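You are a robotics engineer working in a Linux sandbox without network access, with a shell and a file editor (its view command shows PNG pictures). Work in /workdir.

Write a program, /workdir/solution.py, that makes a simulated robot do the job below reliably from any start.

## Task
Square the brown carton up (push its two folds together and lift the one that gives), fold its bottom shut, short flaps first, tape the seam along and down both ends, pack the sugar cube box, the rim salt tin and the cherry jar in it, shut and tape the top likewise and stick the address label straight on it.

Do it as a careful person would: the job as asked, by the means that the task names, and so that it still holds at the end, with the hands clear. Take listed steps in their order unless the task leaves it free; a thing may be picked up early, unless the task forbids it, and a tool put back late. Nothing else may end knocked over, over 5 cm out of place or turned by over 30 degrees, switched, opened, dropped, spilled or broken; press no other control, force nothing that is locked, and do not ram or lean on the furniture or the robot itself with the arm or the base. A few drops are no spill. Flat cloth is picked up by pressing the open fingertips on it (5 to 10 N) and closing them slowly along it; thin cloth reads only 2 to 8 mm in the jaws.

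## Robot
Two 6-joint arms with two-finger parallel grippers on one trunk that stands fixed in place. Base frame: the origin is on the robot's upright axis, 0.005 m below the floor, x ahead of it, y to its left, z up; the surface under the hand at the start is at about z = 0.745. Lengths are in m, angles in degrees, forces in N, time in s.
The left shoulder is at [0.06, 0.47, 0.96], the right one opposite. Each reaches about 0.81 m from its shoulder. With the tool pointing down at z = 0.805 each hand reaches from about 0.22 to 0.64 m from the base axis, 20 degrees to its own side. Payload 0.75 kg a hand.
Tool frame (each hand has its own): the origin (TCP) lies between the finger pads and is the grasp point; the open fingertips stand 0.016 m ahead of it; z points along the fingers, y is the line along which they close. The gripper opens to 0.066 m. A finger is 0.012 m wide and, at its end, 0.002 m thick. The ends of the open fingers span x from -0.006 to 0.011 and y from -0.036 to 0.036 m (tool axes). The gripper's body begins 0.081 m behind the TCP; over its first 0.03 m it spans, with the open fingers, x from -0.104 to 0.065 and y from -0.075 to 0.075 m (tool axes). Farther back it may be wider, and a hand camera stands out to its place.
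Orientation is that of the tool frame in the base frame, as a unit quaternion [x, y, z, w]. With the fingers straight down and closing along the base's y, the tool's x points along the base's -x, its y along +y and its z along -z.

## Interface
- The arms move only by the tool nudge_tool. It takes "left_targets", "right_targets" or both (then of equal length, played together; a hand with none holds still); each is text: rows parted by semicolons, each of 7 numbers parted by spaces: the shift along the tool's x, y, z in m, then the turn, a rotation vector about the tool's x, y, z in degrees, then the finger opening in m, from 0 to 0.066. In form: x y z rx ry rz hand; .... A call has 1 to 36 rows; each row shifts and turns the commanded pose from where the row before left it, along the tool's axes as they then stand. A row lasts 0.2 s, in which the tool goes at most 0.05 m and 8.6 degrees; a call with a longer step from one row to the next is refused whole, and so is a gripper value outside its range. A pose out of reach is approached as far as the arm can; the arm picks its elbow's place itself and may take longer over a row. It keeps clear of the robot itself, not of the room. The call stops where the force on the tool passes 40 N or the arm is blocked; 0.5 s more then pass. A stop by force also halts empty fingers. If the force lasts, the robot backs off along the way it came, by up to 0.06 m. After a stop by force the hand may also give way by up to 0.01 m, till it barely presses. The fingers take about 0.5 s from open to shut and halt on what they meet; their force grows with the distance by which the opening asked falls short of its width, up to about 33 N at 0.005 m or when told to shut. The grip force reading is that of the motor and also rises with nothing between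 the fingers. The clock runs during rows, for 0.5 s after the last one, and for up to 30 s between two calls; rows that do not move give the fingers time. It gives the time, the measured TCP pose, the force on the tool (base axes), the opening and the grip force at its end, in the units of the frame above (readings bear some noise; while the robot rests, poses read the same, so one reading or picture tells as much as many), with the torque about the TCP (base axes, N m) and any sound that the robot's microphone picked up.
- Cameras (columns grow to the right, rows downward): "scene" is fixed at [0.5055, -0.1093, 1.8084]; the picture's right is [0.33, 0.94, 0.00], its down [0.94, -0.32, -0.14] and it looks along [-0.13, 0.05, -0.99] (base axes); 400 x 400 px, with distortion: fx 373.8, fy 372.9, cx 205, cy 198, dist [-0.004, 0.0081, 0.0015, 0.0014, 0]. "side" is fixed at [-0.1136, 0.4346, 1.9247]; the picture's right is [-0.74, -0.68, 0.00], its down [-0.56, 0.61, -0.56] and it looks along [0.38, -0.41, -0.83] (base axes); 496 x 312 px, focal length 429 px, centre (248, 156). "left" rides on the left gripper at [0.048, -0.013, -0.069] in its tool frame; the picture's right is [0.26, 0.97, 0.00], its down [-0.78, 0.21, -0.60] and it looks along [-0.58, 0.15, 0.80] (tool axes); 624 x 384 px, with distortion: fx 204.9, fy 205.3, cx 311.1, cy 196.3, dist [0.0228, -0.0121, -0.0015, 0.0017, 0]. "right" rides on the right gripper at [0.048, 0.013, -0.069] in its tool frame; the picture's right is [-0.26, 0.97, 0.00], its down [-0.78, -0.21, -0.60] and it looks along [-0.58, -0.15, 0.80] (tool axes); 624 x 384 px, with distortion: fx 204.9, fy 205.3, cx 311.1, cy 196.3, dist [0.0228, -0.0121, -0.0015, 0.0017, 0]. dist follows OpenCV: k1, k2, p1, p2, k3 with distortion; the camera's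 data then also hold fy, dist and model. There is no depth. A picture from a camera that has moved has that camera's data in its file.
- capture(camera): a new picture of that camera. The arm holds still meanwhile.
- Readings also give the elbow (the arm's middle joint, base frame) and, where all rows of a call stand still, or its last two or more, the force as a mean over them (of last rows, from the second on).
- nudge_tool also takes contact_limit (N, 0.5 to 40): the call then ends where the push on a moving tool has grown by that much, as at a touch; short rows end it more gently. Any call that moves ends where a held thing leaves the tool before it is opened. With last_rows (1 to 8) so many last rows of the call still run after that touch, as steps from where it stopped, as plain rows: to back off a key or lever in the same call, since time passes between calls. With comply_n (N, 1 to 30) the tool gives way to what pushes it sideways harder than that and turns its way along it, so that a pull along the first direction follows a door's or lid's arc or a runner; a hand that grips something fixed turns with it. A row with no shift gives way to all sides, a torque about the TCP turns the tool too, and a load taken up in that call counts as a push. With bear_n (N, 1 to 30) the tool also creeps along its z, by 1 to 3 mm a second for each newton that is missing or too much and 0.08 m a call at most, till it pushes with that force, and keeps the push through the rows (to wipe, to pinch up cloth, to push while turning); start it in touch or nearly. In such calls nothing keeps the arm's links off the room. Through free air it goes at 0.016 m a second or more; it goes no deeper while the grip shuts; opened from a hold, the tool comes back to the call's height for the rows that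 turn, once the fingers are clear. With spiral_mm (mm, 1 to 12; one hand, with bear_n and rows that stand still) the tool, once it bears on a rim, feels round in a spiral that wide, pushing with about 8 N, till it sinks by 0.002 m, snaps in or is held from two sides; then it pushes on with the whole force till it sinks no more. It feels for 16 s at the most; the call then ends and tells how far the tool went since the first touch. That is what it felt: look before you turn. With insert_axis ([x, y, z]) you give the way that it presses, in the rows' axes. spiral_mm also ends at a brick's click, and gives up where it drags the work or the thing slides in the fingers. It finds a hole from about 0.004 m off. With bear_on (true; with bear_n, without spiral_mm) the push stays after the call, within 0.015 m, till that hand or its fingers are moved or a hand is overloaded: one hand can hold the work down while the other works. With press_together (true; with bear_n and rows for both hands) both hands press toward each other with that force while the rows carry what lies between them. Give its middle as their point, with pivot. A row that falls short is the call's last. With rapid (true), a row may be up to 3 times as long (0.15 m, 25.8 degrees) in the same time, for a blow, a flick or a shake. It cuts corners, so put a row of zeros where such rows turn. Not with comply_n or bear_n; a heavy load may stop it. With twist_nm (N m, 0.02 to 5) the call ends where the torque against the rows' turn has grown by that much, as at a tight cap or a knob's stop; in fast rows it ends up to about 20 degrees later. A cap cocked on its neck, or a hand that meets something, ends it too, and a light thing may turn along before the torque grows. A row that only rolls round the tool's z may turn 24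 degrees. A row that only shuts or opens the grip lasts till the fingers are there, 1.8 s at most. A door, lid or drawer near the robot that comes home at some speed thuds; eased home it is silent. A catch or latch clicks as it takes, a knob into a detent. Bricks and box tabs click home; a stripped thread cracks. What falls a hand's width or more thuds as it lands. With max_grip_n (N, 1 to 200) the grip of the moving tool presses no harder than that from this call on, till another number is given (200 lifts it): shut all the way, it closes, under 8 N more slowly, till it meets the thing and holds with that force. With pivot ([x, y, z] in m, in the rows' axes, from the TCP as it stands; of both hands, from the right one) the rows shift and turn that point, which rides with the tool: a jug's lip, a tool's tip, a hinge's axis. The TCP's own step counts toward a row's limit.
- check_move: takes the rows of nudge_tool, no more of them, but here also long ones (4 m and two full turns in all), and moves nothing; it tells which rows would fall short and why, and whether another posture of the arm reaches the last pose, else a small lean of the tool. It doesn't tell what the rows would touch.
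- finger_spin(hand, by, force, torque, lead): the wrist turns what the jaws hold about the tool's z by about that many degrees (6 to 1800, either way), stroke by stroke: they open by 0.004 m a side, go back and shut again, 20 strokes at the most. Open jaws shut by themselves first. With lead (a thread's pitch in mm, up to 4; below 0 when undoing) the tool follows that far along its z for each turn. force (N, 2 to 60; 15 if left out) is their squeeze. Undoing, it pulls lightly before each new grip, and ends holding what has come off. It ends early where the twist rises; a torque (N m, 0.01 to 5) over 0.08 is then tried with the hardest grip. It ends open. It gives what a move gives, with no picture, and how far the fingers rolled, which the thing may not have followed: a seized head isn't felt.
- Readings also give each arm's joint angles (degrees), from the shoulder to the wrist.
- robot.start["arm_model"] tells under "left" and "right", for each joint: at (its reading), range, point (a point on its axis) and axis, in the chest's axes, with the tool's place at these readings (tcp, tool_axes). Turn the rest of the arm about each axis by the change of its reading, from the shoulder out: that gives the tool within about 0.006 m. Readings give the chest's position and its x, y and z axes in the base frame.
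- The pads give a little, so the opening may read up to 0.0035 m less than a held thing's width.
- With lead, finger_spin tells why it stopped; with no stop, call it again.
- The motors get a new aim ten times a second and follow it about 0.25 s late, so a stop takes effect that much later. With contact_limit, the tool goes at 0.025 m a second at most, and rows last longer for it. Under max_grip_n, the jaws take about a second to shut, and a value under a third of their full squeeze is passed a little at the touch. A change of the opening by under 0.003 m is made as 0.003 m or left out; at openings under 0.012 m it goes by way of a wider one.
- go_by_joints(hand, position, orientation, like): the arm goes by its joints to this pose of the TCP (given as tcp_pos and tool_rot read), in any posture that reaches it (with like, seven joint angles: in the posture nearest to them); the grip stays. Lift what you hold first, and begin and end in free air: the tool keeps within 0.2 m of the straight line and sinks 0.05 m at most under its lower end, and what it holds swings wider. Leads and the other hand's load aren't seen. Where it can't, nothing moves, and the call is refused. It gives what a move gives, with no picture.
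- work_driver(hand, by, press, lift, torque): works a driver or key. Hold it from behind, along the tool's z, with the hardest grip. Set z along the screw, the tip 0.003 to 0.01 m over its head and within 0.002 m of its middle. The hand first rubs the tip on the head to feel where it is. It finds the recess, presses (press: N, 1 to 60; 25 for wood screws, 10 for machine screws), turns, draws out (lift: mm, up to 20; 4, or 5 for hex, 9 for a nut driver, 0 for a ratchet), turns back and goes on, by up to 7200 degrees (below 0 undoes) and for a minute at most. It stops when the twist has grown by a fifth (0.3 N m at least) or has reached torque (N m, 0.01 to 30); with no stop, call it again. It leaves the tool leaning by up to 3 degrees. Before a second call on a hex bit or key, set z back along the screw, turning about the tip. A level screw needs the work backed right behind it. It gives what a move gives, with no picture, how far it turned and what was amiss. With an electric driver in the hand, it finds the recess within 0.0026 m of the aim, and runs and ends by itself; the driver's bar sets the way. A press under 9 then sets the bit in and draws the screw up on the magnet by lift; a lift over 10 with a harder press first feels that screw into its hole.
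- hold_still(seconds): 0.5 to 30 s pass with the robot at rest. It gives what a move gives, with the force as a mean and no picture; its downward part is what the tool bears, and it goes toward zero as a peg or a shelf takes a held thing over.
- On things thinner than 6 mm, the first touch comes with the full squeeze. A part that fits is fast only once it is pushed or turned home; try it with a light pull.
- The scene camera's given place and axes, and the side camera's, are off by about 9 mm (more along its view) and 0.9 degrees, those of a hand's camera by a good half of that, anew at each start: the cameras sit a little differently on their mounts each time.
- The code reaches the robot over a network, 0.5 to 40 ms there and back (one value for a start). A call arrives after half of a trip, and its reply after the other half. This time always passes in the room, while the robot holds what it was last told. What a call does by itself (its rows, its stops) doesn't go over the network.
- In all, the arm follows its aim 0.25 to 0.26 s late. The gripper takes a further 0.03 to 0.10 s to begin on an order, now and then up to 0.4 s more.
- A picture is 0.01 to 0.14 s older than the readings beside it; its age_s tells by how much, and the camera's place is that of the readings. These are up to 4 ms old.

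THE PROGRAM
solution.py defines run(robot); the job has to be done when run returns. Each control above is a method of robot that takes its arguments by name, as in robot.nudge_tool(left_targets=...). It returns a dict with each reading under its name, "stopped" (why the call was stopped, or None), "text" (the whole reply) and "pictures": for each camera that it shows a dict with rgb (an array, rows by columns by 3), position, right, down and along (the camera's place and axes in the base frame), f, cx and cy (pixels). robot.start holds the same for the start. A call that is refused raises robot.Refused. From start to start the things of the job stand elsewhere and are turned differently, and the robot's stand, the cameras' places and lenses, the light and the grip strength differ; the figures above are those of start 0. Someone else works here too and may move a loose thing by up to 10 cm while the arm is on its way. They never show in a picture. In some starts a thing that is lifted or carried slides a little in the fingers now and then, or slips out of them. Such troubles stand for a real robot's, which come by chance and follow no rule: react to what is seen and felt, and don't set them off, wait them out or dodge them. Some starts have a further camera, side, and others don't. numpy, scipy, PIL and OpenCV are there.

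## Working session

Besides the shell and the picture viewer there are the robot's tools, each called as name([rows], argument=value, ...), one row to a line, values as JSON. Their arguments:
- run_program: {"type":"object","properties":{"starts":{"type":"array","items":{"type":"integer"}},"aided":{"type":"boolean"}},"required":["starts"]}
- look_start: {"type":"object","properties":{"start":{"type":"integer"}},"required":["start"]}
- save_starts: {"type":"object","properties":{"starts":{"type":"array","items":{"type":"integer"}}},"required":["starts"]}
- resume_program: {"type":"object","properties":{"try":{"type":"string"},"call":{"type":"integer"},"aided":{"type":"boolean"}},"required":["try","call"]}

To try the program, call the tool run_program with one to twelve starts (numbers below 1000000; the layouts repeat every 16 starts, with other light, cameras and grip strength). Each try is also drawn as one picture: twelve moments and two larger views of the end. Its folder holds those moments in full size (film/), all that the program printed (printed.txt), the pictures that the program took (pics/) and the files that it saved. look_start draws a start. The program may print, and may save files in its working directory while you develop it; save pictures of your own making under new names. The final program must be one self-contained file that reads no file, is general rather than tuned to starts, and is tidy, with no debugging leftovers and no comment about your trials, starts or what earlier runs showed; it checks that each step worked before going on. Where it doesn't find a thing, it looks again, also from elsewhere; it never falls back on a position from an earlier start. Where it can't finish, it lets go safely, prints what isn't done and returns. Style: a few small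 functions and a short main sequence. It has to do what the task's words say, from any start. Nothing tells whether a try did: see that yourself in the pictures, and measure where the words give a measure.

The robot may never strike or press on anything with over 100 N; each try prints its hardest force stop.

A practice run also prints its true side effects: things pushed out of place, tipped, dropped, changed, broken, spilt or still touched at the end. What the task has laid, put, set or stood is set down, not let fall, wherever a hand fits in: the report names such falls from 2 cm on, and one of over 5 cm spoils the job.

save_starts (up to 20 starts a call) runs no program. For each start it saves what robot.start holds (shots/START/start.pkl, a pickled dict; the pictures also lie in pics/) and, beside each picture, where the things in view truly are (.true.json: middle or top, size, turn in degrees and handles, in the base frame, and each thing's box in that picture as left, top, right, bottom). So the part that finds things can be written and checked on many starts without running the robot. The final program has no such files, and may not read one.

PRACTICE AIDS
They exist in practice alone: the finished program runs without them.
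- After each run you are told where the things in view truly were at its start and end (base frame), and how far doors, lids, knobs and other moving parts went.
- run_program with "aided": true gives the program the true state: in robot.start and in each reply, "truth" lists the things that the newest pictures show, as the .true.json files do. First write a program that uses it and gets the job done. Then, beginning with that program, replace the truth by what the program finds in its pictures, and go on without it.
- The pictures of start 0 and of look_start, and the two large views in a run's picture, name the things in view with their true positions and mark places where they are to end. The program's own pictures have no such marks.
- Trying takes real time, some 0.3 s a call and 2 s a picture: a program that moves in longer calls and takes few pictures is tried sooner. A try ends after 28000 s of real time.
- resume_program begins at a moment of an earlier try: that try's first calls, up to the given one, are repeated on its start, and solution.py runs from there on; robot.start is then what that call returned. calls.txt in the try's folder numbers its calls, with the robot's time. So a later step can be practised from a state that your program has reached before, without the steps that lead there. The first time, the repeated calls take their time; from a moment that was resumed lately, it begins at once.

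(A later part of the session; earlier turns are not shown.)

```bash
cd /workdir && cat src/20_view.py dev/hooks.py dev/cart.py dev/gunlib.py dev/e10.py dev/e9.py; cat last.sh crop.py montage.py
```

```text
# ---------------------------------------------------------------- cameras

class View:
    """One picture with its lens and its place. A hand camera's place follows its arm's calibration."""

    def __init__(self, data, arm=None):
        self.rgb, self.arm = data["rgb"], arm
        self.focal = np.array([data["f"], data.get("fy", data["f"])])
        self.centre = np.array([data["cx"], data["cy"]]) - 0.5
        self.dist = np.array(data.get("dist", np.zeros(5)), float)
        self.given = shift(*data["position"])
        axes = np.column_stack([data["right"], data["down"], data["along"]])
        self.given[:3, :3] = Rotation.from_matrix(axes).as_matrix()
        if arm:
            self.reading = arm.reading
            self.on_tool = inverse(arm.fk(arm.reading)) @ self.given
        self.pose = self.calibrated(arm.offset, arm.mount) if arm else self.given

    def calibrated(self, offset, mount):
        return self.arm.fk(self.reading + offset) @ self.on_tool @ twist(mount)

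    def project(self, points, pose=None):
        local = apply(inverse(self.pose if pose is None else pose), points)
        x, y = np.moveaxis(local[..., :2] / np.maximum(local[..., 2:], 1e-3), -1, 0)
        k1, k2, p1, p2, k3 = self.dist
        r = np.minimum(x * x + y * y, 4)
        gain = 1 + r * (k1 + r * (k2 + r * k3))
        bent = [x * gain + 2 * p1 * x * y + p2 * (r + 2 * x * x), y * gain + p1 * (r + 2 * y * y) + 2 * p2 * x * y]
        return np.stack(bent, -1) * self.focal + self.centre

    def rays(self, pixels):
        bent = (np.reshape(pixels, (-1, 1, 2)) - self.centre) / self.focal
        flat = cv2.undistortPoints(bent, np.eye(3), self.dist)[:, 0]
        return np.c_[flat, np.ones(len(flat))] @ self.pose[:3, :3].T

    def drop(self, pixels, z):
        """Where the pixels' rays meet the level plane at height z."""
        rays = self.rays(pixels)
        return self.pose[:3, 3] + rays * ((z - self.pose[2, 3]) / np.minimum(rays[:, 2:], -1e-3))


def look(rig, arm):
    return View(rig.robot.capture(camera=arm.side)["pictures"][arm.side], arm)


def sample(image, pixels):
    return map_coordinates(image, [pixels[..., 1], pixels[..., 0]], order=1, cval=np.nan)

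# ================= DEV HOOKS
import pickle, os, sys, traceback, time
np.set_printoptions(precision=3, suppress=True, linewidth=220)
class Spy:
    def __init__(s, robot): s.r=robot; s.start=robot.start; s.Refused=robot.Refused; s.n=0; s.T={}; s.seen(robot.start); s.t=0
    def seen(s,o):
        for t in o.get('truth') or []: s.T[t['name']]=dict(t,n=s.n)
    def __getattr__(s,name):
        f=getattr(s.r,name)
        def call(**kw):
            try: o=f(**kw)
            except s.Refused as e: s.n+=1; print('REFUSED',name,str(e)[:200]); raise
            s.n+=1; s.seen(o); s.t=o.get('time_s',s.t)
            ex=[l for l in o['text'].split('\n') if not l.startswith(('left_','right_','chest','time_s','taken','left joints','right joints','stops so','stopped in'))]
            if ex or o['stopped']: print('  #%d'%s.n,name,o['stopped'],' | '.join(ex)[:300])
            return o
        return call
def show(rig,*arms,tag=''):
    for a in arms:
        print('#%d %s %s at'%(rig.robot.n,tag,a.side[0]),a.pose[:3,3],'err',((a.pose-a.aim)[:3,3]*1e3).round(1),'dq',np.degrees(a.reading-a.goal).round(1),'F',a.force.round(0),'w %.4f'%a.width)
def parts(rig):
    T=rig.robot.T; n=rig.robot.n; c=T.get('brown carton')
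    if c is None: return
    print('   carton',c['centre'],c['yaw'],c['tilt'],' '.join('%s=%d'%(''.join(w[0] for w in k.split()[2:]).upper(),t['now']) for k,t in sorted(T.items()) if 'now' in t and t['n']==n))
def snap(rig,*cams):
    for c in cams or ('scene',): rig.robot.capture(camera=c)
    parts(rig)
OFF={0:([.8,-.28,.15,-.88,1.84,.53],[-1.19,-.06,-.12,3.36,.35,-1.88]),4:([1.58,-.81,.34,-5.15,.1,1.27],[-.32,.37,-.71,.27,1.69,-1.27]),13:([.65,-.56,.23,-1.72,.25,-1.41],[1.25,-.25,.19,-3.48,-.21,-1.92])}
def save(rig,name,**extra):
    st={a.side:dict(a.__dict__) for a in (rig.left,rig.right)}
    pickle.dump((st,{k:v for k,v in rig.__dict__.items() if k not in('robot','left','right','reply')},extra),open(name+'.pkl','wb')); print('SAVED',name,'at call',rig.robot.n)
def load(rig,path):
    st,d,extra=pickle.load(open('/workdir/runs/'+path+'.pkl','rb')); rig.__dict__.update(d)
    for a in (rig.left,rig.right): a.__dict__.update(st[a.side])
    return extra
def rectify(v,T,xr,yr,res=.001):
    xs=np.arange(*xr,res); ys=np.arange(*yr,res)[::-1]; G=np.stack(np.meshgrid(xs,ys),-1); uv=v.project(apply(T,np.dstack([G,0*G[...,0]]))).astype(np.float32)
    im=cv2.remap(v.rgb[...,::-1].copy(),uv[...,0],uv[...,1],cv2.INTER_CUBIC)
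    for x in np.arange(np.ceil(xr[0]/.02),xr[1]/.02):
        i=int(round((x*.02-xr[0])/res))
        for y in np.arange(np.ceil(yr[0]/.02),yr[1]/.02):
            j=int(round((ys[0]-y*.02)/res)); cv2.drawMarker(im,(i,j),(255,0,0),cv2.MARKER_CROSS,11 if x==y==0 else 3)
            if x==np.ceil(xr[0]/.02): cv2.putText(im,'%d'%(y*2),(i+3,j),0,.35,(255,0,0))
        cv2.putText(im,'%d'%(x*2),(i,10),0,.35,(255,0,0))
    return im
def gun_true(rig,cam='right'):
    rig.robot.capture(camera=cam); t=rig.robot.T['red tape gun']; print('   gun',t['centre'],t['yaw'],t['tilt'],t['foot_top_z'],t['handles'],'fresh' if t['n']==rig.robot.n else 'OLD'); return t
import builtins
def print(*a,**k):
    if '/runs/' in os.getcwd():
        with open('log.txt','a') as f: builtins.print(*a,**k,file=f)
    else: builtins.print(*a,**k)
HALF=np.array([.124,.089,.0555])
def press(point,inward,pair,lean=0.0,depth=0.0):
    inward,pair=unit(inward),unit(pair); T=shift(*(point+inward*(depth-.007*abs(np.sin(np.radians(lean))))))
    T[:3,:3]=np.column_stack([np.cross(pair,inward),pair,inward])
    return T@turn(Y,lean)@shift(-.0025,0,-.016)
def carton_true(rig,cams=('side','scene')):
    T={}
    for c in cams:
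        if c in rig.robot.start['pictures']: T.update({t['name']:t for t in rig.robot.capture(camera=c)['truth']})
    g=lambda n:T.get('brown carton '+n if n else 'brown carton')
    th=[g(n)['now'] for n in('left wall','right wall') if g(n)]+[180-g('back wall')['now']]*bool(g('back wall')); th=np.radians(th[0]) if th else np.pi/2
    w=np.array([np.cos(th),np.sin(th),0]); n=np.array([np.sin(th),-np.cos(th),0])
    M={'front':(-.085*w-.002*Y,-Y,.0555),'back':(.085*w+.002*Y,Y,.0555),'left':(-.12*X-.002*n,-n,.0515),'right':(.12*X+.002*n,n,.0515)}; a=[];b=[]
    for k,(p,o,h) in M.items():
        t=g('' if k=='front' else k+' wall')
        if t: a.append(p); b.append(t['centre'])
        for e,s in(('bottom',1),('top',-1)):
            t=g('%s %s flap'%(k,e))
            if t: a.append(p+s*h*Z); b.append(t['pivot'])
    a,b=np.array(a),np.array(b); R_=Rotation.align_vectors(b-b.mean(0),a-a.mean(0))[0].as_matrix(); K=shift(*(b.mean(0)-R_@a.mean(0))); K[:3,:3]=R_
    print('   K',K[:3,3],'yaw %.1f tilt %.1f th %.1f res %.1f'%(yaw_of(K),np.degrees(np.arccos(np.clip(K[2,2],-1,1))),np.degrees(th),1e3*np.abs(apply(K,a)-b).max()),' '.join('%s=%d'%(''.join(w[0] for w in k.split()[2:4]).upper(),t['now']) for k,t in sorted(T.items(),key=lambda kt:kt[0].split()[::-1]) if 'flap' in k))
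    rig.theta=np.degrees(th); return K
NOSE=shift(.140,-.051,.029)   # roller centre in G
def gunpose(p,lead,phi):
    # roller centre at p, handle (-x) at phi from the lead direction, z = up x lead
    d=heading(lead); h=d*np.cos(np.radians(phi))+Z*np.sin(np.radians(phi)); gz=np.cross(Z,d)
    T=shift(*p); T[:3,:3]=np.column_stack([-h,np.cross(gz,-h),gz]); return T
def gun_in_hand(rig,hold,cam='side'):
    rig.robot.capture(camera=cam); t=rig.robot.T['red tape gun']; N=rig.right.pose@inverse(hold)
    a=apply(inverse(N),t['centre']); b=apply(inverse(N),t['handles'][0]); d=a-b
    print('   gun mid err',((a-[-.14,.051,0])*1e3).round(0),'in-plane %.1f out %.1f'%(np.degrees(np.arctan2(d[1],d[0])-np.arctan2(.0185,.0934)),np.degrees(np.arctan2(d[2],d[0]))),'' if t['n']==rig.robot.n else 'OLD',rig.reply['right_ft_torque'])
def run(robot):
    rig=Rig(Spy(robot)); L,R=rig.left,rig.right
    L.offset,R.offset=np.radians(OFF[4]); rig.resync(L); rig.resync(R)
    C=place(.401,-.137,.742,2); L.grip=.03; R.grip=.05
    l=lambda y,z,d=80: C@tips([-.02,y,z],-90,d)
    r=lambda y,z,d=45: C@tips([-.02,y,z],90,d)
    def where():
        show(rig,L,R); K=carton_true(rig,('side',)); t=np.radians(rig.theta)
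        print('      s',[round(apply(inverse(K)@a.pose,[.0025,0,.016])[1]/np.sin(t)+.085,3) for a in (L,R)])
    rig.swing({L:L.ik(l(.135,.12)),R:R.ik(r(-.315,.2,70))})
    rig.move({L:[l(.135,.02),l(.133,0)],R:[r(-.31,.02,55),r(-.31,0.002,55)]})
    def arc(a,rad=.172,d=55): return r(-.109-rad*np.cos(np.radians(a)),.002+rad*np.sin(np.radians(a)),d)
    for a,rad in ((0,.167),(6,.166),(12,.166),(20,.166),(35,.168),(50,.169)):
        rig.move({R:[arc(a,rad)]},step=.008); where()
    if rig.theta<20: return
    C=shift(-.04,-.10)@C
    rig.move({L:[l(.133,.002,65)],R:[arc(50,.169)]},step=.008); where()
    for a,d in ((65,60),(80,54)):
        rig.move({L:[l(.133,.006,d)],R:[arc(a,.169,45)]},step=.008); where()
    save(rig,'s80',C=C)
    def up(p): return l(-.109+.24*np.cos(np.radians(p)),.006+.24*np.sin(np.radians(p)),np.interp(p,[0,20,50],[54,35,15]))
    for p in (5,12,24,36,48,60,70):
        rig.move({L:[up(p)],R:[arc(80,.169,np.interp(p,[0,40],[45,15]))]},step=.008); where()
    save(rig,'over',C=C)
    for p in (55,40,25,10,0):
        rig.move({L:[up(p)],R:[arc(80,.169,15)]},step=.008); where()
    for a in (70,60,50): rig.move({R:[arc(a,.172,15)]},step=.008); where()
def run(robot):
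    rig=Rig(Spy(robot)); L,R=rig.left,rig.right
    C=load(rig,'014_start4/s90')['C']
    l=lambda y,z,d=80: C@tips([-.0,y,z],-78,d,-90)
    r=lambda y,z,d=45: C@tips([-.0,y,z],90,d)
    def arc(a,rad=.172,d=55): return r(-.109-rad*np.cos(np.radians(a)),.002+rad*np.sin(np.radians(a)),d)
    rig.move({R:[arc(87,.165,25)]},step=.008)
    rig.move({L:[l(.16,.05,55),l(.16,.16,55)]}); K=carton_true(rig); L.grip=.06
    hl=lambda K,lean,d:K@press(np.array([-.124,.02,0]),X,-Z,lean,d)
    hr=lambda K,lean,d:K@press(np.array([.124,.075,0]),-X,Z,lean,d)
    print(apply(inverse(K),(R.aim@shift(.0025,0,.016))[:3,3]))
    rig.move({L:[hl(K,20,-.03)]}); 
    rig.move({L:[hl(K,20,.004)],R:[hr(K,20,.004)]},step=.008); show(rig,L,R); carton_true(rig)
    save(rig,'sq',K=K)
    K1=shift(z=.09)@K; K2=place(.38,-.21,.742+.175,-90); K3=place(.38,-.21,.742+.175,-55); K4=shift(z=-.033)@K3
    for a,b,l0,l1 in ((K,K1,20,0),(K1,K2,0,0),(K2,K3,0,0),(K3,K4,0,0)):
        S=np.linspace(0,1,10)[1:]
        rig.move({L:[hl(between(a,b,s),l0+s*(l1-l0),.004) for s in S],R:[hr(between(a,b,s),l0+s*(l1-l0)-25*(s if a is K2 else a is K3),.004) for s in S]},step=.015,degrees=5); show(rig,L,R); carton_true(rig)
    save(rig,'up',K=K4)
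    for d in (0,-.005,-.01,-.02,-.04):
        rig.move({L:[hl(K4,0,d)],R:[hr(K4,-25,d)]},step=.005); show(rig,L,R); carton_true(rig)
# usage: last.sh [cols scale [first count]]
cd /workdir; D=$(ls -dt runs/* | head -1); echo $D; cat $D/log.txt $D/printed.txt 2>/dev/null | cut -c1-${W:-260}
[ -n "$1" ] && python3 montage.py tmp/m.png $1 $2 $(ls $D/pics/*.png | grep -v /000_ | tail -n +${3:-1} | head -${4:-12})
true
# crop.py cam cols scale x0 x1 y0 y1 rot [first count]
import sys,glob,os,cv2
from montage import montage
a=sys.argv; D=os.environ.get('D') or max(glob.glob('/workdir/runs/*'),key=os.path.getmtime)
fs=sorted([f for f in glob.glob(D+'/pics/*_%s.png'%a[1]) if '/000_' not in f],key=lambda f:int(os.path.basename(f).split('_')[0]))
if len(a)>9: fs=[f for f in fs if int(os.path.basename(f).split('_')[0])>=int(a[9])][:int(a[10])]
ims=[]
for f in fs:
    im=cv2.imread(f)[int(a[6]):int(a[7]),int(a[4]):int(a[5])]
    if a[8]=='1': im=cv2.rotate(im,cv2.ROTATE_180)
    im=cv2.resize(im,None,fx=float(a[3]),fy=float(a[3]),interpolation=cv2.INTER_CUBIC if float(a[3])>1 else cv2.INTER_AREA); cv2.putText(im,os.path.basename(f)[:-4],(2,12),0,.45,(255,255,0)); ims.append(im)
montage(ims,os.environ.get('O','tmp/m.png'),int(a[2]))
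import sys, cv2, numpy as np
def montage(paths, out, cols, scale=1.0):
    ims=[cv2.imread(p) if isinstance(p,str) else p for p in paths]
    ims=[cv2.resize(i,None,fx=scale,fy=scale,interpolation=cv2.INTER_CUBIC) for i in ims]
    h=max(i.shape[0] for i in ims); w=max(i.shape[1] for i in ims)
    rows=(len(ims)+cols-1)//cols
    M=np.zeros((rows*h,cols*w,3),np.uint8)
    for k,i in enumerate(ims):
        r,c=divmod(k,cols); M[r*h:r*h+i.shape[0],c*w:c*w+i.shape[1]]=i
    cv2.imwrite(out,M)
if __name__=='__main__':
    montage(sys.argv[4:],sys.argv[1],int(sys.argv[2]),float(sys.argv[3]))
```

```bash
cd /workdir && cat dev/e6.py dev/e7.py dev/e8.py dev/e11.py; ls shots/4 shots/4/pics; cat shots/4/pics/*side.true.json | head -c 6000
```

```text
NOSE=shift(.140,-.051,.029)   # roller centre in G
def gunpose(p,lead,phi):
    # roller centre at p, handle (-x) at phi from the lead direction, z = up x lead
    d=heading(lead); h=d*np.cos(np.radians(phi))+Z*np.sin(np.radians(phi)); gz=np.cross(Z,d)
    T=shift(*p); T[:3,:3]=np.column_stack([-h,np.cross(gz,-h),gz]); return T
def gun_in_hand(rig,hold,cam='side'):
    rig.robot.capture(camera=cam); t=rig.robot.T['red tape gun']; N=rig.right.pose@inverse(hold)
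    a=apply(inverse(N),t['centre']); b=apply(inverse(N),t['handles'][0]); d=a-b
    print('   gun mid err',((a-[-.14,.051,0])*1e3).round(0),'in-plane %.1f out %.1f'%(np.degrees(np.arctan2(d[1],d[0])-np.arctan2(.0185,.0934)),np.degrees(np.arctan2(d[2],d[0]))),'' if t['n']==rig.robot.n else 'OLD',rig.reply['right_ft_torque'])
def run(robot):
    rig=Rig(Spy(robot)); L,R=rig.left,rig.right
    L.offset,R.offset=np.radians(OFF[4]); rig.resync(L); rig.resync(R)
    G=place(.472,-.561,.742,12); T=G@tips([-.030,-.019,.012],0,53); R.grip=.04
    hold=inverse(G@NOSE)@T
    rig.move({R:[shift(z=.08)@T,T]}); rig.jaws({R:0}); R.load=(.33,apply(inverse(hold),[-.12,.05,0]))
    rig.move({R:[shift(z=.06)@T]},step=.008); show(rig,R); gun_in_hand(rig,hold)
    rig.move({R:[shift(z=.26)@T]})
    rig.swing({L:L.ik(tool([.42,-.06,.90],-90,60))})
    g=lambda x,z,phi: gunpose([x,-.25,.755+.0125+z],180,phi)@hold
    rig.swing({R:R.ik(g(.5,.08,90))},4); show(rig,R); gun_in_hand(rig,hold); print(np.degrees(R.q))
    save(rig,'gun',hold=hold)
    for z in (.02,.005,0,-.005):
        rig.move({R:[g(.5,z,90)]},step=.01); show(rig,R); gun_in_hand(rig,hold,'left')
    for x in (.49,.47,.44,.40):
        rig.move({R:[g(x,-.005,90)]},step=.005); show(rig,R); gun_in_hand(rig,hold,'left'); parts(rig)
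    for x,z in ((.40,.005),(.38,.01),(.35,.012)):
        rig.move({R:[g(x,z,90)]},step=.005); show(rig,R); gun_in_hand(rig,hold,'left'); parts(rig)
    for phi in (110,130,145):
        rig.move({R:[g(.35,-.003,phi)]},step=.005,degrees=3); show(rig,R); gun_in_hand(rig,hold,'left'); parts(rig)
    rig.move({R:[g(.33,.04,145)]},step=.005,degrees=3); show(rig,R); gun_in_hand(rig,hold,'left'); parts(rig)
def run(robot):
    rig=Rig(Spy(robot)); L,R=rig.left,rig.right
    hold=load(rig,'011_start4/gun')['hold']; R.load=(.26,R.load[1])
    g=lambda x,z,phi: gunpose([x,-.25,.755+.0125+z],180,phi)@hold
    for phi,d in ((70,1),(50,1),(30,1),(110,1),(125,1),(125,-1),(90,-1),(50,-1)):
        x0=.45+.02*d; x1=.45-.02*d
        try:
            rig.move({R:[g(x0,.02,phi)]},step=.02)
            rig.move({R:[g(x0,-.010,phi),g(x1,-.010,phi)]},step=.005); show(rig,R)
            rig.move({R:[g(x1,.015,phi)]},step=.005); gun_in_hand(rig,hold,'left')
        except Failed as e: print(phi,e)
def run(robot):
    rig=Rig(Spy(robot)); L,R=rig.left,rig.right
    L.offset,R.offset=np.radians(OFF[4]); rig.resync(L); rig.resync(R)
    C=place(.401,-.137,.742,2)
    rig.jaws({L:.012,R:.05})
    l=lambda y,z,d=80: C@tips([-.0,y,z],-78,d,-90)
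    r=lambda y,z,d=45: C@tips([-.0,y,z],90,d)
    print(L.ik(l(.135,.12)))
    rig.swing({L:L.ik(l(.135,.12)),R:R.ik(r(-.315,.2,70))})
    rig.move({L:[l(.137,.02),l(.135,0.001)],R:[r(-.31,.02,55),r(-.31,0.002,55)]})
    def arc(a,rad=.172,d=55): return r(-.109-rad*np.cos(np.radians(a)),.002+rad*np.sin(np.radians(a)),d)
    rig.move({R:[arc(0,.167),arc(10,.166),arc(20,.166),arc(30,.168),arc(40,.169),arc(50,.169)]},step=.008); show(rig,L,R); snap(rig,'side')
    C=shift(-.03,-.07)@C
    rig.move({L:[l(.135,.001,75)],R:[arc(50,.169)]},step=.008); show(rig,L,R); snap(rig,'side')
    for a,d in ((65,68),(80,60),(90,55)):
        rig.move({L:[l(.135,.004,d)],R:[arc(a,.169,45)]},step=.008); show(rig,L,R); snap(rig,'side')
    save(rig,'s90',C=C)
    for a in (85,80,70,60,50):
        rig.move({R:[arc(a,.175,45)]},step=.008); show(rig,R); snap(rig,'side')
def run(robot):
    rig=Rig(Spy(robot)); L,R=rig.left,rig.right
    L.offset,R.offset=np.radians(OFF[4]); rig.resync(L); rig.resync(R)
    C=place(.401,-.137,.742,2)
    def theta():
        T={t['name']:t for t in rig.robot.capture(camera='side')['truth']}; t=T['brown carton back wall']; return round(180-t['now'],1),round(t['pivot'][2]-.742,3)
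    for lr,ld,lw in ((-90,80,.0),(0,80,.03)):
        l=lambda y,z: C@tips([-.02,y,z],-84,ld,lr)
        L.grip=lw; rig.swing({L:L.ik(l(.14,.12))}); rig.move({L:[l(.14,.02),l(.14,0),l(.13,0)]})
        for roll,d,z,w in ((0,55,0,.05),(0,55,.006,.05),(0,45,0,.05),(0,68,0,.05),(0,80,0,.05),(0,92,0,.05),(90,92,0,0),(90,75,0,0),(90,60,0,0),(90,50,.008,0)):
            r=lambda y,h: C@tips([-.02,y,h],90,d,roll)
            R.grip=w
            if R.aim[2,3]>.9: rig.swing({R:R.ik(r(-.315,.15))})
            rig.move({R:[r(-.315,.03),r(-.315,z)]}); h=(inverse(C)@R.pose@shift(.0025,0,.016))[2,3]
            y=-.287; rig.move({R:[r(y,h)]},step=.008); out=[]
            for i in range(4):
                f=-R.force[1]
                if f>10.5: break
                y+=(12-f)/1400; rig.move({R:[r(y,h)]},step=.008)
            rig.move({R:[r(y+.001,h+.02)]},step=.008)
            print('L',lr,ld,'R',roll,d,z,'h %.4f y %.4f F %.1f'%(h,y,-R.force[1]),theta())
            rig.move({R:[r(y,h),r(-.315,h),r(-.315,.03)]},step=.01)
        rig.move({L:[l(.135,.12)]})
shots/4:
pics
start.pkl

shots/4/pics:
000_left.json
000_left.png
000_left.true.json
000_right.json
000_right.png
000_right.true.json
000_scene.json
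000_scene.png
000_scene.true.json
000_side.json
000_side.png
000_side.true.json
{"time_s": 0.0, "things": [{"name": "brown carton", "centre": [0.401, -0.137, 0.744], "size": [0.24, 0.111, 0.004], "yaw": -88.0, "tilt": 0, "foot_top_z": [0.742, 0.746]}, {"name": "sugar cube box", "centre": [0.337, 0.19, 0.759], "size": [0.09, 0.05, 0.034], "yaw": 132.0, "tilt": 0, "foot_top_z": [0.742, 0.776], "box": [190, 111, 219, 134]}, {"name": "brown carton inside", "top": [0.352, -0.139, 0.831], "size": [0.228, 0.158], "yaw": -88.0}, {"name": "rim salt tin", "centre": [0.296, 0.061, 0.759], "size": [0.054, 0.054, 0.034], "yaw": 123.0, "tilt": 0, "foot_top_z": [0.742, 0.776], "box": [190, 140, 208, 159]}, {"name": "cherry jar", "centre": [0.429, 0.044, 0.772], "size": [0.05, 0.048, 0.06], "yaw": 159.0, "tilt": 0, "foot_top_z": [0.742, 0.802], "box": [232, 131, 247, 153]}, {"name": "address label", "centre": [0.541, 0.134, 0.817], "size": [0.076, 0.114, 0.0], "yaw": -113.0, "tilt": 0, "foot_top_z": [0.817, 0.818], "box": [247, 102, 282, 118]}, {"name": "brown carton left bottom flap", "centre": [0.305, -0.105, 0.751], "handles": [[0.271, -0.133, 0.752]], "moves": "turns", "axis": [0.03, -1.0, 0.03], "pivot": [0.349, -0.103, 0.751], "now": 0.0, "shut_open": [90.0, 0.0], "box": [193, 167, 233, 214]}, {"name": "brown carton front bottom flap", "centre": [0.302, -0.14, 0.744], "handles": [[0.267, -0.102, 0.744]], "moves": "turns", "axis": [-0.03, 1.0, 0.0], "pivot": [0.346, -0.139, 0.744], "now": 0.0, "shut_open": [90.0, 0.0], "box": [192, 173, 232, 238]}, {"name": "brown carton left wall", "centre": [0.4, -0.102, 0.751], "moves": "turns", "axis": [-1.0, -0.03, 0.0], "pivot": [0.403, -0.187, 0.752], "now": 2.0, "shut_open": [90.0, 0.0], "box": [219, 159, 268, 207]}, {"name": "brown carton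 back bottom flap", "centre": [0.307, -0.31, 0.754], "handles": [[0.274, -0.35, 0.754]], "moves": "turns", "axis": [0.03, -1.0, 0.0], "pivot": [0.351, -0.309, 0.754], "now": 0.0, "shut_open": [90.0, 0.0], "box": [203, 208, 259, 297]}, {"name": "brown carton back wall", "centre": [0.406, -0.307, 0.754], "moves": "turns", "axis": [-1.0, -0.03, 0.0], "pivot": [0.41, -0.427, 0.752], "now": 178.0, "shut_open": [90.0, 0.0], "box": [232, 198, 303, 288]}, {"name": "brown carton left top flap", "centre": [0.495, -0.099, 0.751], "handles": [[0.53, -0.098, 0.751]], "moves": "turns", "axis": [-0.03, 1.0, -0.03], "pivot": [0.452, -0.1, 0.751], "now": 0.0, "shut_open": [90.0, 0.0], "box": [251, 154, 295, 198]}, {"name": "label feeder", "centre": [0.565, 0.123, 0.78], "size": [0.12, 0.118, 0.075], "yaw": -113.0, "tilt": 0, "foot_top_z": [0.742, 0.817], "box": [253, 99, 290, 139]}, {"name": "brown carton front top flap", "centre": [0.5, -0.134, 0.744], "handles": [[0.535, -0.133, 0.744]], "moves": "turns", "axis": [0.03, -1.0, 0.0], "pivot": [0.457, -0.135, 0.744], "now": 0.0, "shut_open": [90.0, 0.0], "box": [270, 155, 296, 199]}, {"name": "brown carton back top flap", "centre": [0.505, -0.304, 0.754], "handles": [[0.54, -0.303, 0.754]], "moves": "turns", "axis": [-0.03, 1.0, 0.0], "pivot": [0.462, -0.305, 0.754], "now": 0.0, "shut_open": [90.0, 0.0], "box": [270, 192, 334, 273]}]}
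```

View /workdir/start0/pics/000_side.png

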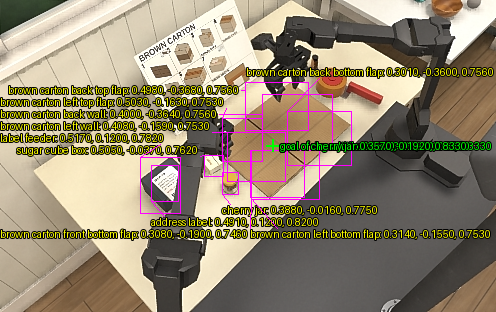

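```bash
cd /workdir && ls -la tmp | head -60; cat dev/top.py; cat dev/lib.py; cat dev/an4.py; cat dev/an5.py
```

```text
total 3552
drwxr-xr-x 2 agent agent    4096 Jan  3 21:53 .
drwxr-xr-x 9 agent agent    4096 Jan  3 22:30 ..
-rw-r--r-- 1 agent agent 1560394 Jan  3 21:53 calm.pkl
-rw-r--r-- 1 agent agent 1140455 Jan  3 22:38 m.png
-rw-r--r-- 1 agent agent  924653 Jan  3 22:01 m2.png
exec(open('/workdir/dev/lib.py').read())
sys.path.insert(0,'/workdir')
from montage import montage
ims=[]
for s in range(16):
    st=pickle.load(open('/workdir/shots/%d/start.pkl'%s,'rb')); T=truth(s); z=T['brown carton']['foot_top_z'][0] if 'brown carton' in T else .74
    vs=[View(st['pictures'][c]) for c in ('scene','side') if c in st['pictures']]
    v=min(vs,key=lambda v:v.pose[2,2])
    res=.0035; xs=np.arange(.95,0,-res); ys=np.arange(.5,-.85,-res); G=np.stack(np.meshgrid(xs,ys,indexing='ij'),-1)
    uv=v.project(np.dstack([G,0*G[...,0]+z])).astype(np.float32); im=cv2.remap(v.rgb[...,::-1].copy(),uv[...,0],uv[...,1],cv2.INTER_CUBIC)
    P=lambda x,y:(int((.5-y)/res),int((.95-x)/res))
    for x in np.arange(0,1,.1):
        for y in np.arange(-.8,.5,.1): cv2.circle(im,P(x,y),2 if abs(y)<.01 or abs(x-.4)<.01 else 0,(255,0,0),-1)
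    for n in ('sugar cube box','rim salt tin','cherry jar','label feeder'):
        if n in T: cv2.circle(im,P(*T[n]['centre'][:2]),int(T[n]['size'][0]/2/res),(0,0,255))
    cv2.putText(im,'%d z%.3f'%(s,z),(2,14),0,.5,(0,255,255)); ims.append(im)
montage(ims,'/workdir/tmp/m.png',4)
import glob,sys
sys.path.insert(0,'/workdir')
from montage import montage
for f in sorted(glob.glob('/workdir/src/*.py'))+['/workdir/dev/hooks.py']: exec(compile(open(f).read(),f,'exec'))
import json
def truth(s):
    T={}
    for f in glob.glob(f'/workdir/shots/{s}/pics/*.true.json'):
        for t in json.load(open(f))['things']: T[t['name']]=t
    return T
import sys,json,glob; sys.path.insert(0,'dev')
from kin import *
exec(open('dev/vis0.py').read())
def truth(s):
    T={}
    for f in glob.glob(f'/workdir/shots/{s}/pics/*.true.json'):
        for t in json.load(open(f))['things']: T[t['name']]=t
    return T
def score(rgb):
    im=cv2.GaussianBlur(rgb.astype(np.float32),(0,0),.8)+1
    w=np.log(im[...,0]/im[...,2]); V=im[...,1]
    tab=V>.85*np.percentile(V,95); w0=np.median(w[tab&(im[...,0]<250)]) if (tab&(im[...,0]<250)).sum()>500 else np.median(w[tab])
    dark=cv2.dilate((V<.36*np.median(V[tab])).astype(np.uint8),np.ones((5,5)))>0
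    dark=cv2.dilate(cv2.morphologyEx((V<.36*np.median(V[tab])).astype(np.uint8),cv2.MORPH_OPEN,np.ones((9,9))),np.ones((7,7)))>0
    S=(w-w0)/.38; S[dark]=np.nan
    return S
# edges: list of (a,b,outward)
def edges(campos):
    E=[]
    def add(a,b,n,zlo,zhi):
        a,b,n=np.array(a),np.array(b),np.array(n)
        z=zlo if (campos[:2]-a)@n>0 else zhi
        for t in np.linspace(.06,.94,int(np.linalg.norm(a-b)/.008)): E.append((np.r_[a+t*(b-a),z],np.r_[n,0],np.r_[unit(b-a),0]))
    add([-.12,-.138],[-.12,.138],[-1,0],0,.007)
    add([.29,-.138],[.29,.138],[1,0],.006,.013)
    for s in (1,-1):
        add([-.12,s*.142],[.045,s*.142],[0,s],0,.0035)
        add([.125,s*.142],[.29,s*.142],[0,s],.009,.013)
    return [np.array(x) for x in zip(*E)]
def fit(c,o,R,draw=None):
    S=score(c.rgb); P,N,Tn=edges((c.p-o)@R); P=o+P@R.T; N=N@R.T; Tn=Tn@R.T; x=np.zeros(6)
    pose=lambda x:(c.p+x[:3],Rot.from_rotvec(x[3:]).as_matrix()@c.R)
    for w in (30,20,10,5,4):
        uv=c.proj(P,*pose(x)); t=c.proj(P+Tn*.001,*pose(x))-uv; n=np.c_[t[:,1],-t[:,0]]; n/=np.linalg.norm(n,axis=1)[:,None]; n*=np.sign(np.sum(n*(c.proj(P+N*.001,*pose(x))-uv),1))[:,None]
        k=np.arange(-w-3,w+3.1,.5); pr=np.clip(sample(S,uv[:,None]+n[:,None]*k[None,:,None]),-.1,1.1)
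        ker=np.r_[np.ones(6),0,-np.ones(6)]/6; g=np.array([np.correlate(p,ker,'valid') for p in pr]); g=np.nan_to_num(g)
        i=g.argmax(1); ok=g.max(1)>.5; tgt=uv+n*k[6:-6][i][:,None]
        f=lambda x:np.r_[np.sum((c.proj(P[ok],*pose(x))-tgt[ok])*n[ok],1),x[:3]/.02*w/8,x[3:]/.08*w/8]
        r=least_squares(f,x,loss='cauchy',f_scale=max(.7,w/6)); x=r.x
    cov=np.linalg.inv(r.jac.T@r.jac)
    if draw is not None:
        im=c.rgb[...,::-1].copy()
        for u in c.proj(P): cv2.circle(im,tuple(np.clip(u,-9,999).round().astype(int)),1,(255,0,0),-1)
        for u in c.proj(P[ok],*pose(x)): cv2.circle(im,tuple(u.round().astype(int)),1,(0,0,255),-1)
        draw.append(im)
    return x,np.sqrt(np.diag(cov)),ok.sum(),np.median(np.abs(r.fun)),(P[ok],tgt[ok],n[ok])
if __name__=='__main__':
  out={}
  for s in (0,4,13):
    st,log,pics=pickle.load(open(f'runs/005_start{s}/cal.pkl','rb')); o,R=flat_outline(truth(s)); ims=[]; out[s]=[]
    for it in pics:
        h=it[0]
        if h=='scene': continue
        c=Cam(it[2]); x,sd,n,res,m=fit(c,o,R,ims); q=q_of(h,it[1][h+'_joint angles']); p,Rt=fk(h,q)
        dp=x[:3]+np.cross(x[3:],p-c.p); c.rgb=None
        if res<.6 and n>40: out[s].append((h,it[1],c,m,it[3],x,sd))
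        if sd[3:].max()<.006 and res<.6: print(s,h,np.degrees(q).round(0),'tcp mm',(dp*1e3).round(0),'base deg',np.degrees(x[3:]).round(1),'tool deg',np.degrees(Rt.T@x[3:]).round(1),n,'%.2f'%res)
  pickle.dump(out,open('tmp/calm.pkl','wb'))
  sys.path.insert(0,'.'); from montage import montage; montage(ims[2::6][:9],'tmp/m.png',3,.75)
import sys,json,glob; sys.path.insert(0,'dev')
from kin import *
exec(open('dev/vis0.py').read())
D=pickle.load(open('tmp/calm.pkl','rb'))
def grav(h,q):
    p,R,P,A=chain(h,q); e,w=P[2],P[3]
    M=[(.79,P[0]+.75*(e-P[0]),2),(.32,e+.35*(w-e),3),(.41,e+.83*(w-e),4),(.12,w+.045*R[:,2],5),(.55,w+.095*R[:,2]-.012*R[:,0],6)]
    return np.array([sum(m*9.81*np.cross(c-P[j],-Z)@A[j] for m,c,n in M if j<n) for j in range(6)])
for s in D:
  for H in ('right','left'):
    L=[]
    for h,o,c,m,cmd,x,sd in D[s]:
        if h!=H: continue
        q=q_of(h,o[h+'_joint angles']); p,R=fk(h,q); qc=ik(h,*cmd,q)
        L.append((q,R.T@(c.p-p),R.T@c.R,c,m,grav(h,q),np.zeros(6) if qc is None else np.clip(qc-q+np.radians([0,1.2,.3,0,0,0]),-.005,.005)/.005))
    def res(x,split=False):
        out=[]
        for q,t,Rc,c,(P,tg,n),g,d in L:
            p,R=fk(H,q+x[:6]+x[12:18]*g+x[18:24]*np.tanh(g/.02)+x[24:30]*d)
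            out.append(np.sum((c.proj(P,p+x[30:33]+R@(t+x[6:9]),R@Rot.from_rotvec(x[9:12]).as_matrix()@Rc)-tg)*n,1))
        return out if split else np.hstack(out)
    for name,on in (('off',[1,1,0,0,0,0]),('flex',[1,1,1,0,0,0]),('back',[1,1,1,1,0,0]),('dir',[1,1,1,1,1,0]),('base',[1,1,1,1,1,1])):
        sd=np.r_[[.03]*6,[.004]*3,[.008]*3,np.array([0,.005,.005,.03,.03,.1])*on[2],np.array([0,0,0,1,1,1])*.01*on[3],[.01*on[4]]*6,[.01*on[5]]*3]; m=sd>0
        def f(y):
            x=np.zeros(33); x[m]=y*sd[m]; return np.r_[res(x),y]
        r=least_squares(f,np.zeros(m.sum()),loss='soft_l1',max_nfev=15); r=least_squares(f,r.x,loss='cauchy',max_nfev=10); x=np.zeros(33); x[m]=r.x*sd[m]
        d=lambda a:np.degrees(a).round(2)
        print(s,H,name,'med %.2f p80 %.2f'%tuple(np.percentile(np.abs(r.fun),[50,80])),'off',d(x[:6]),*(['cam',(x[6:9]*1e3).round(1),d(x[9:12]),'flex',d(x[13:18]),'back',d(x[21:24]),'dir',d(x[24:30]),(x[30:]*1e3).round(1)] if name in('back','dir') else []))
```

```bash
cd /workdir && python3 dev/top.py
```

```text
(no output)
```

View /workdir/tmp/m.png

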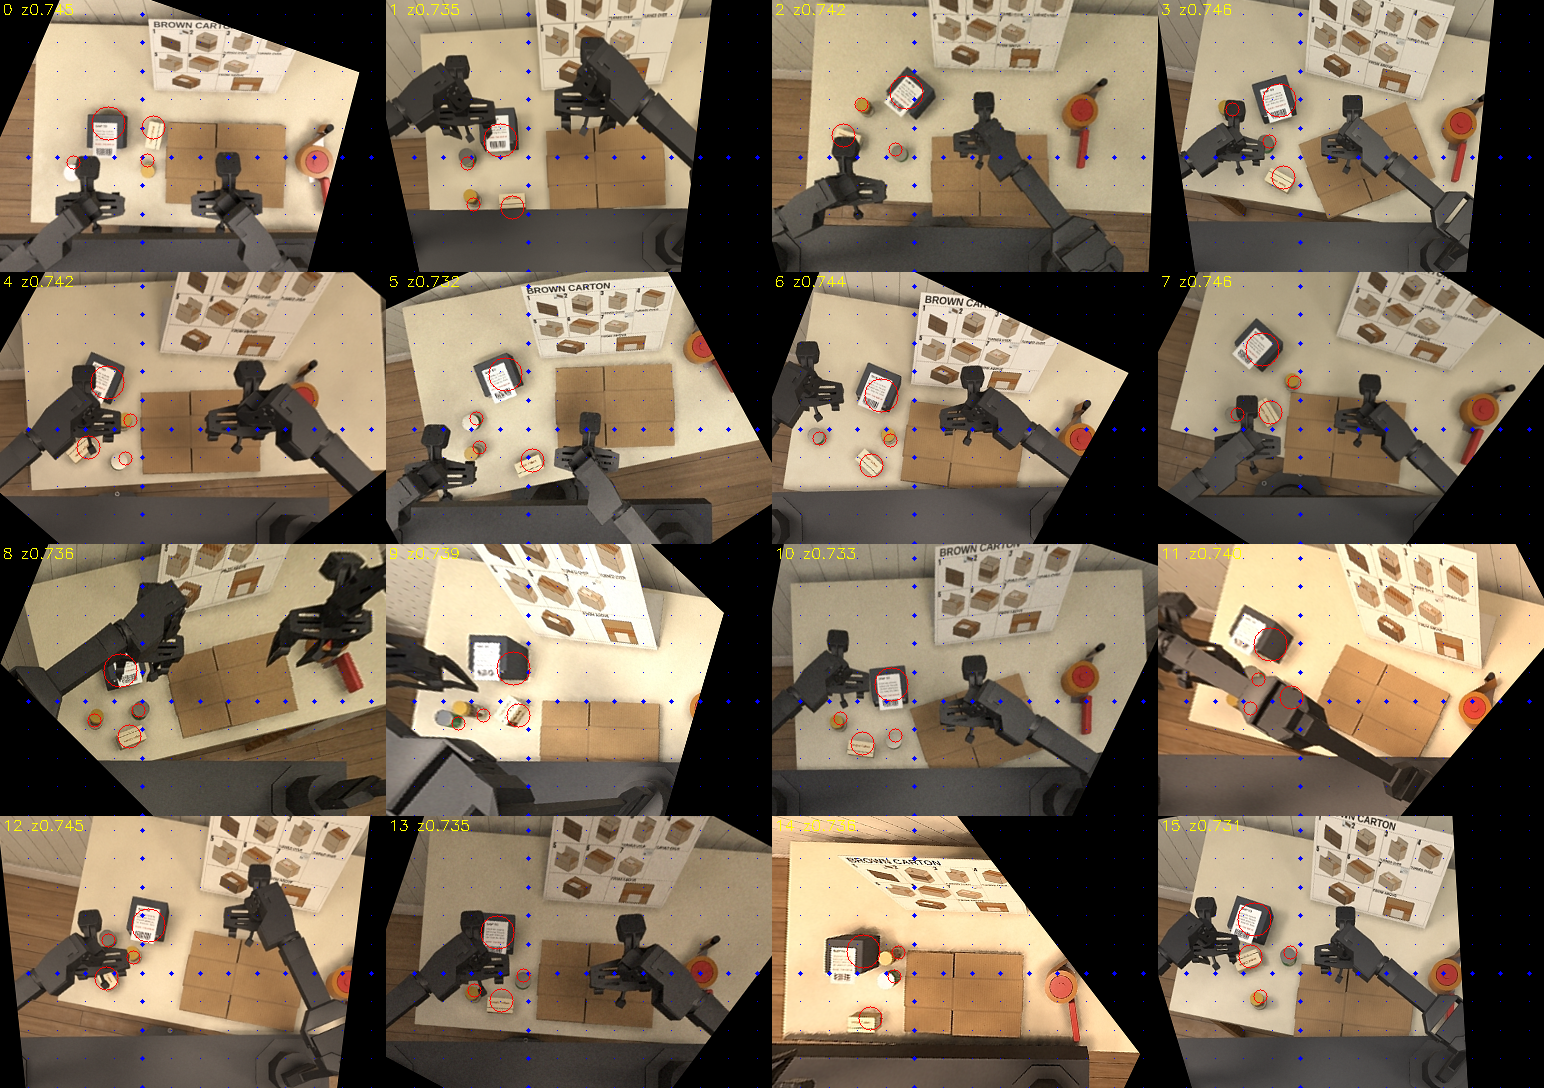

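```bash
cd /workdir && grep -v "^#" runs/022_start4/log.txt | cut -c1-70 | paste - - | head -30; grep "^#" runs/022_start4/log.txt | cut -c1-150 | sed -n 15,30p; cat runs/022_start4/calls.txt | sed -n 20,36p | cut -c1-80; python3 crop.py side 7 .9 130 370 60 312 0
```

```text
   K [ 0.406 -0.214  0.749] yaw -88.7 tilt 90.0 th 2.0 res 0.6 BB=0 FB	      s [np.float64(0.011), np.float64(0.006)]
   K [ 0.406 -0.213  0.755] yaw -88.6 tilt 90.0 th 6.4 res 0.6 BB=0 FB	      s [np.float64(0.008), np.float64(0.136)]
   K [ 0.406 -0.212  0.764] yaw -88.7 tilt 90.0 th 12.3 res 0.5 BB=0 F	      s [np.float64(0.001), np.float64(0.157)]
   K [ 0.406 -0.208  0.775] yaw -88.7 tilt 89.9 th 20.4 res 0.6 BB=0 F	      s [np.float64(0.0), np.float64(0.161)]
   K [ 0.407 -0.198  0.795] yaw -88.7 tilt 89.9 th 35.6 res 0.6 BB=0 F	      s [np.float64(-0.0), np.float64(0.165)]
   K [ 0.406 -0.182  0.813] yaw -88.7 tilt 90.1 th 51.8 res 0.6 BB=0 F	      s [np.float64(-0.0), np.float64(0.167)]
   K [ 0.368 -0.278  0.814] yaw -88.4 tilt 90.0 th 51.8 res 0.4 BB=0 F	      s [np.float64(-0.003), np.float64(0.167)]
   K [ 0.366 -0.259  0.825] yaw -88.3 tilt 90.0 th 67.0 res 0.6 BB=0 F	      s [np.float64(-0.003), np.float64(0.168)]
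   K [ 0.365 -0.238  0.832] yaw -88.2 tilt 90.0 th 82.2 res 0.7 BB=0 F	      s [np.float64(-0.004), np.float64(0.17)]
SAVED s80 at call 22	   K [ 0.364 -0.237  0.839] yaw -87.8 tilt 90.0 th 85.9 res 0.6 BB=0 F
      s [np.float64(-0.004), np.float64(0.169)]	   K [ 0.365 -0.239  0.854] yaw -87.8 tilt 90.0 th 93.7 res 0.5 BB=0 F
      s [np.float64(-0.004), np.float64(0.169)]	   K [ 0.364 -0.247  0.879] yaw -87.7 tilt 90.0 th 105.8 res 0.6 BB=0 
      s [np.float64(-0.005), np.float64(0.17)]	   K [ 0.365 -0.261  0.902] yaw -88.0 tilt 90.0 th 117.7 res 0.7 BB=0 
      s [np.float64(-0.005), np.float64(0.171)]	   K [ 0.366 -0.279  0.922] yaw -88.6 tilt 89.6 th 129.0 res 0.8 BB=0 
      s [np.float64(-0.004), np.float64(0.174)]	   K [ 0.374 -0.302  0.941] yaw -93.6 tilt 88.6 th 135.0 res 0.6 BB=0 
      s [np.float64(-0.004), np.float64(0.176)]	   K [ 0.369 -0.311  0.916] yaw 108.9 tilt 86.9 th 135.0 res 0.6 BB=0 
      s [np.float64(-0.001), np.float64(0.18)]	SAVED over at call 36
   K [ 0.369 -0.292  0.895] yaw -88.0 tilt 90.0 th 108.9 res 0.6 BB=0 	      s [np.float64(-0.003), np.float64(0.176)]
   K [ 0.369 -0.288  0.865] yaw -88.5 tilt 90.0 th 83.0 res 0.5 BB=0 F	      s [np.float64(-0.038), np.float64(0.18)]
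   K [ 0.369 -0.288  0.865] yaw -88.5 tilt 90.0 th 83.0 res 0.5 BB=0 F	      s [np.float64(-0.078), np.float64(0.18)]
   K [ 0.369 -0.288  0.865] yaw -88.5 tilt 90.0 th 83.0 res 0.5 BB=0 F	      s [np.float64(-0.102), np.float64(0.18)]
   K [ 0.369 -0.288  0.865] yaw -88.5 tilt 90.0 th 83.0 res 0.5 BB=0 F	      s [np.float64(-0.109), np.float64(0.18)]
   K [ 0.369 -0.288  0.865] yaw -88.5 tilt 90.0 th 83.0 res 0.5 BB=0 F	      s [np.float64(-0.109), np.float64(0.207)]
   K [ 0.369 -0.288  0.865] yaw -88.5 tilt 90.0 th 83.0 res 0.5 BB=0 F	      s [np.float64(-0.109), np.float64(0.233)]
   K [ 0.369 -0.288  0.865] yaw -88.5 tilt 90.0 th 83.0 res 0.5 BB=0 F	      s [np.float64(-0.109), np.float64(0.254)]
#19  l at [ 0.341 -0.096  0.762] err [ 4.5  3.4 -1.5] dq [ 0.4  0.1 -0.   0.7  0.2 -0. ] F [ 10. -14.  -7.] w 0.0300
#19  r at [ 0.348 -0.429  0.913] err [-0.1 -1.5  2.7] dq [-0.2 -0.8  0.1 -0.3 -0.1 -0.2] F [11. -7. -2.] w 0.0500
#21  l at [ 0.341 -0.094  0.762] err [ 4.6  3.7 -0.5] dq [ 0.4 -0.1  0.1  1.   0.2 -0.5] F [ 11. -13.  -6.] w 0.0300
#21  r at [ 0.347 -0.387  0.926] err [ 0.7 -1.3  2.6] dq [-0.1 -0.6 -0.1 -0.3 -0.1  0.3] F [12. -7. -1.] w 0.0500
#23  l at [ 0.338 -0.094  0.774] err [ 1.7  5.2 -8.6] dq [ 0.3  0.6  0.   1.3  0.4 -0.9] F [ 11. -16. -12.] w 0.0300
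#23  r at [ 0.347 -0.386  0.925] err [0.7 0.3 1.9] dq [-0.1 -0.1 -0.1  0.2  0.3  0.6] F [ 2. -2. 11.] w 0.0503
#25  l at [ 0.338 -0.098  0.804] err [ 2.   3.6 -7. ] dq [ 0.3  0.5  0.3 -0.2 -0.3  0.5] F [ 10. -13. -11.] w 0.0300
#25  r at [ 0.347 -0.386  0.924] err [0.3 1.3 1.9] dq [ 0.1 -0.2 -0.   0.3  0.2  0.8] F [ 1. -2. 10.] w 0.0503
#27  l at [ 0.338 -0.113  0.85 ] err [ 1.   2.2 -6.3] dq [ 0.2  0.5 -0.   1.  -0.1 -0.9] F [  9. -15. -11.] w 0.0300
#27  r at [ 0.346 -0.389  0.92 ] err [-0.  -0.2  0.2] dq [-0.2  0.1  0.1  0.2  0.1  0.1] F [ 2. -0.  6.] w 0.0500
#29  l at [ 0.339 -0.138  0.894] err [ 1.   0.6 -3.7] dq [ 0.2  0.4 -0.3  1.1  0.2 -0.7] F [ 0.  1. -8.] w 0.0300
#29  r at [ 0.347 -0.391  0.918] err [ 1.1 -0.7  0.2] dq [ 0.  -0.  -0.3 -0.2 -0.1  0.4] F [-10.   3.   4.] w 0.0500
#31  l at [ 0.34  -0.172  0.935] err [ 1.  -0.2  1.7] dq [ 0.1  0.  -0.4  1.   0.2 -0.9] F [-7. 14.  4.] w 0.0300
#31  r at [ 0.348 -0.393  0.917] err [ 2.1 -1.7  0.3] dq [-0.2  0.2 -0.4  0.   0.1 -0.1] F [-4.  1.  3.] w 0.0500
#33  l at [ 0.351 -0.208  0.978] err [10.4  3.9 15.9] dq [ 1.  -0.9 -0.5  0.2  0.5 -0.4] F [-9. 29.  9.] w 0.0303
#33  r at [ 0.351 -0.4    0.915] err [ 4.5 -8.8 -1.8] dq [-1.5  0.4 -0.5 -0.1 -0.3  0.2] F [ -7. -11.  -2.] w 0.0500
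20 25.0 s capture
21 27.0 s nudge_tool
22 27.0 s capture
23 28.3 s nudge_tool
24 28.3 s capture
25 29.8 s nudge_tool
26 29.8 s capture
27 31.8 s nudge_tool
28 31.8 s capture
29 33.7 s nudge_tool
30 33.7 s capture
31 35.8 s nudge_tool
32 35.8 s capture
33 37.9 s nudge_tool
34 37.9 s capture
35 39.9 s nudge_tool
36 39.9 s capture
```

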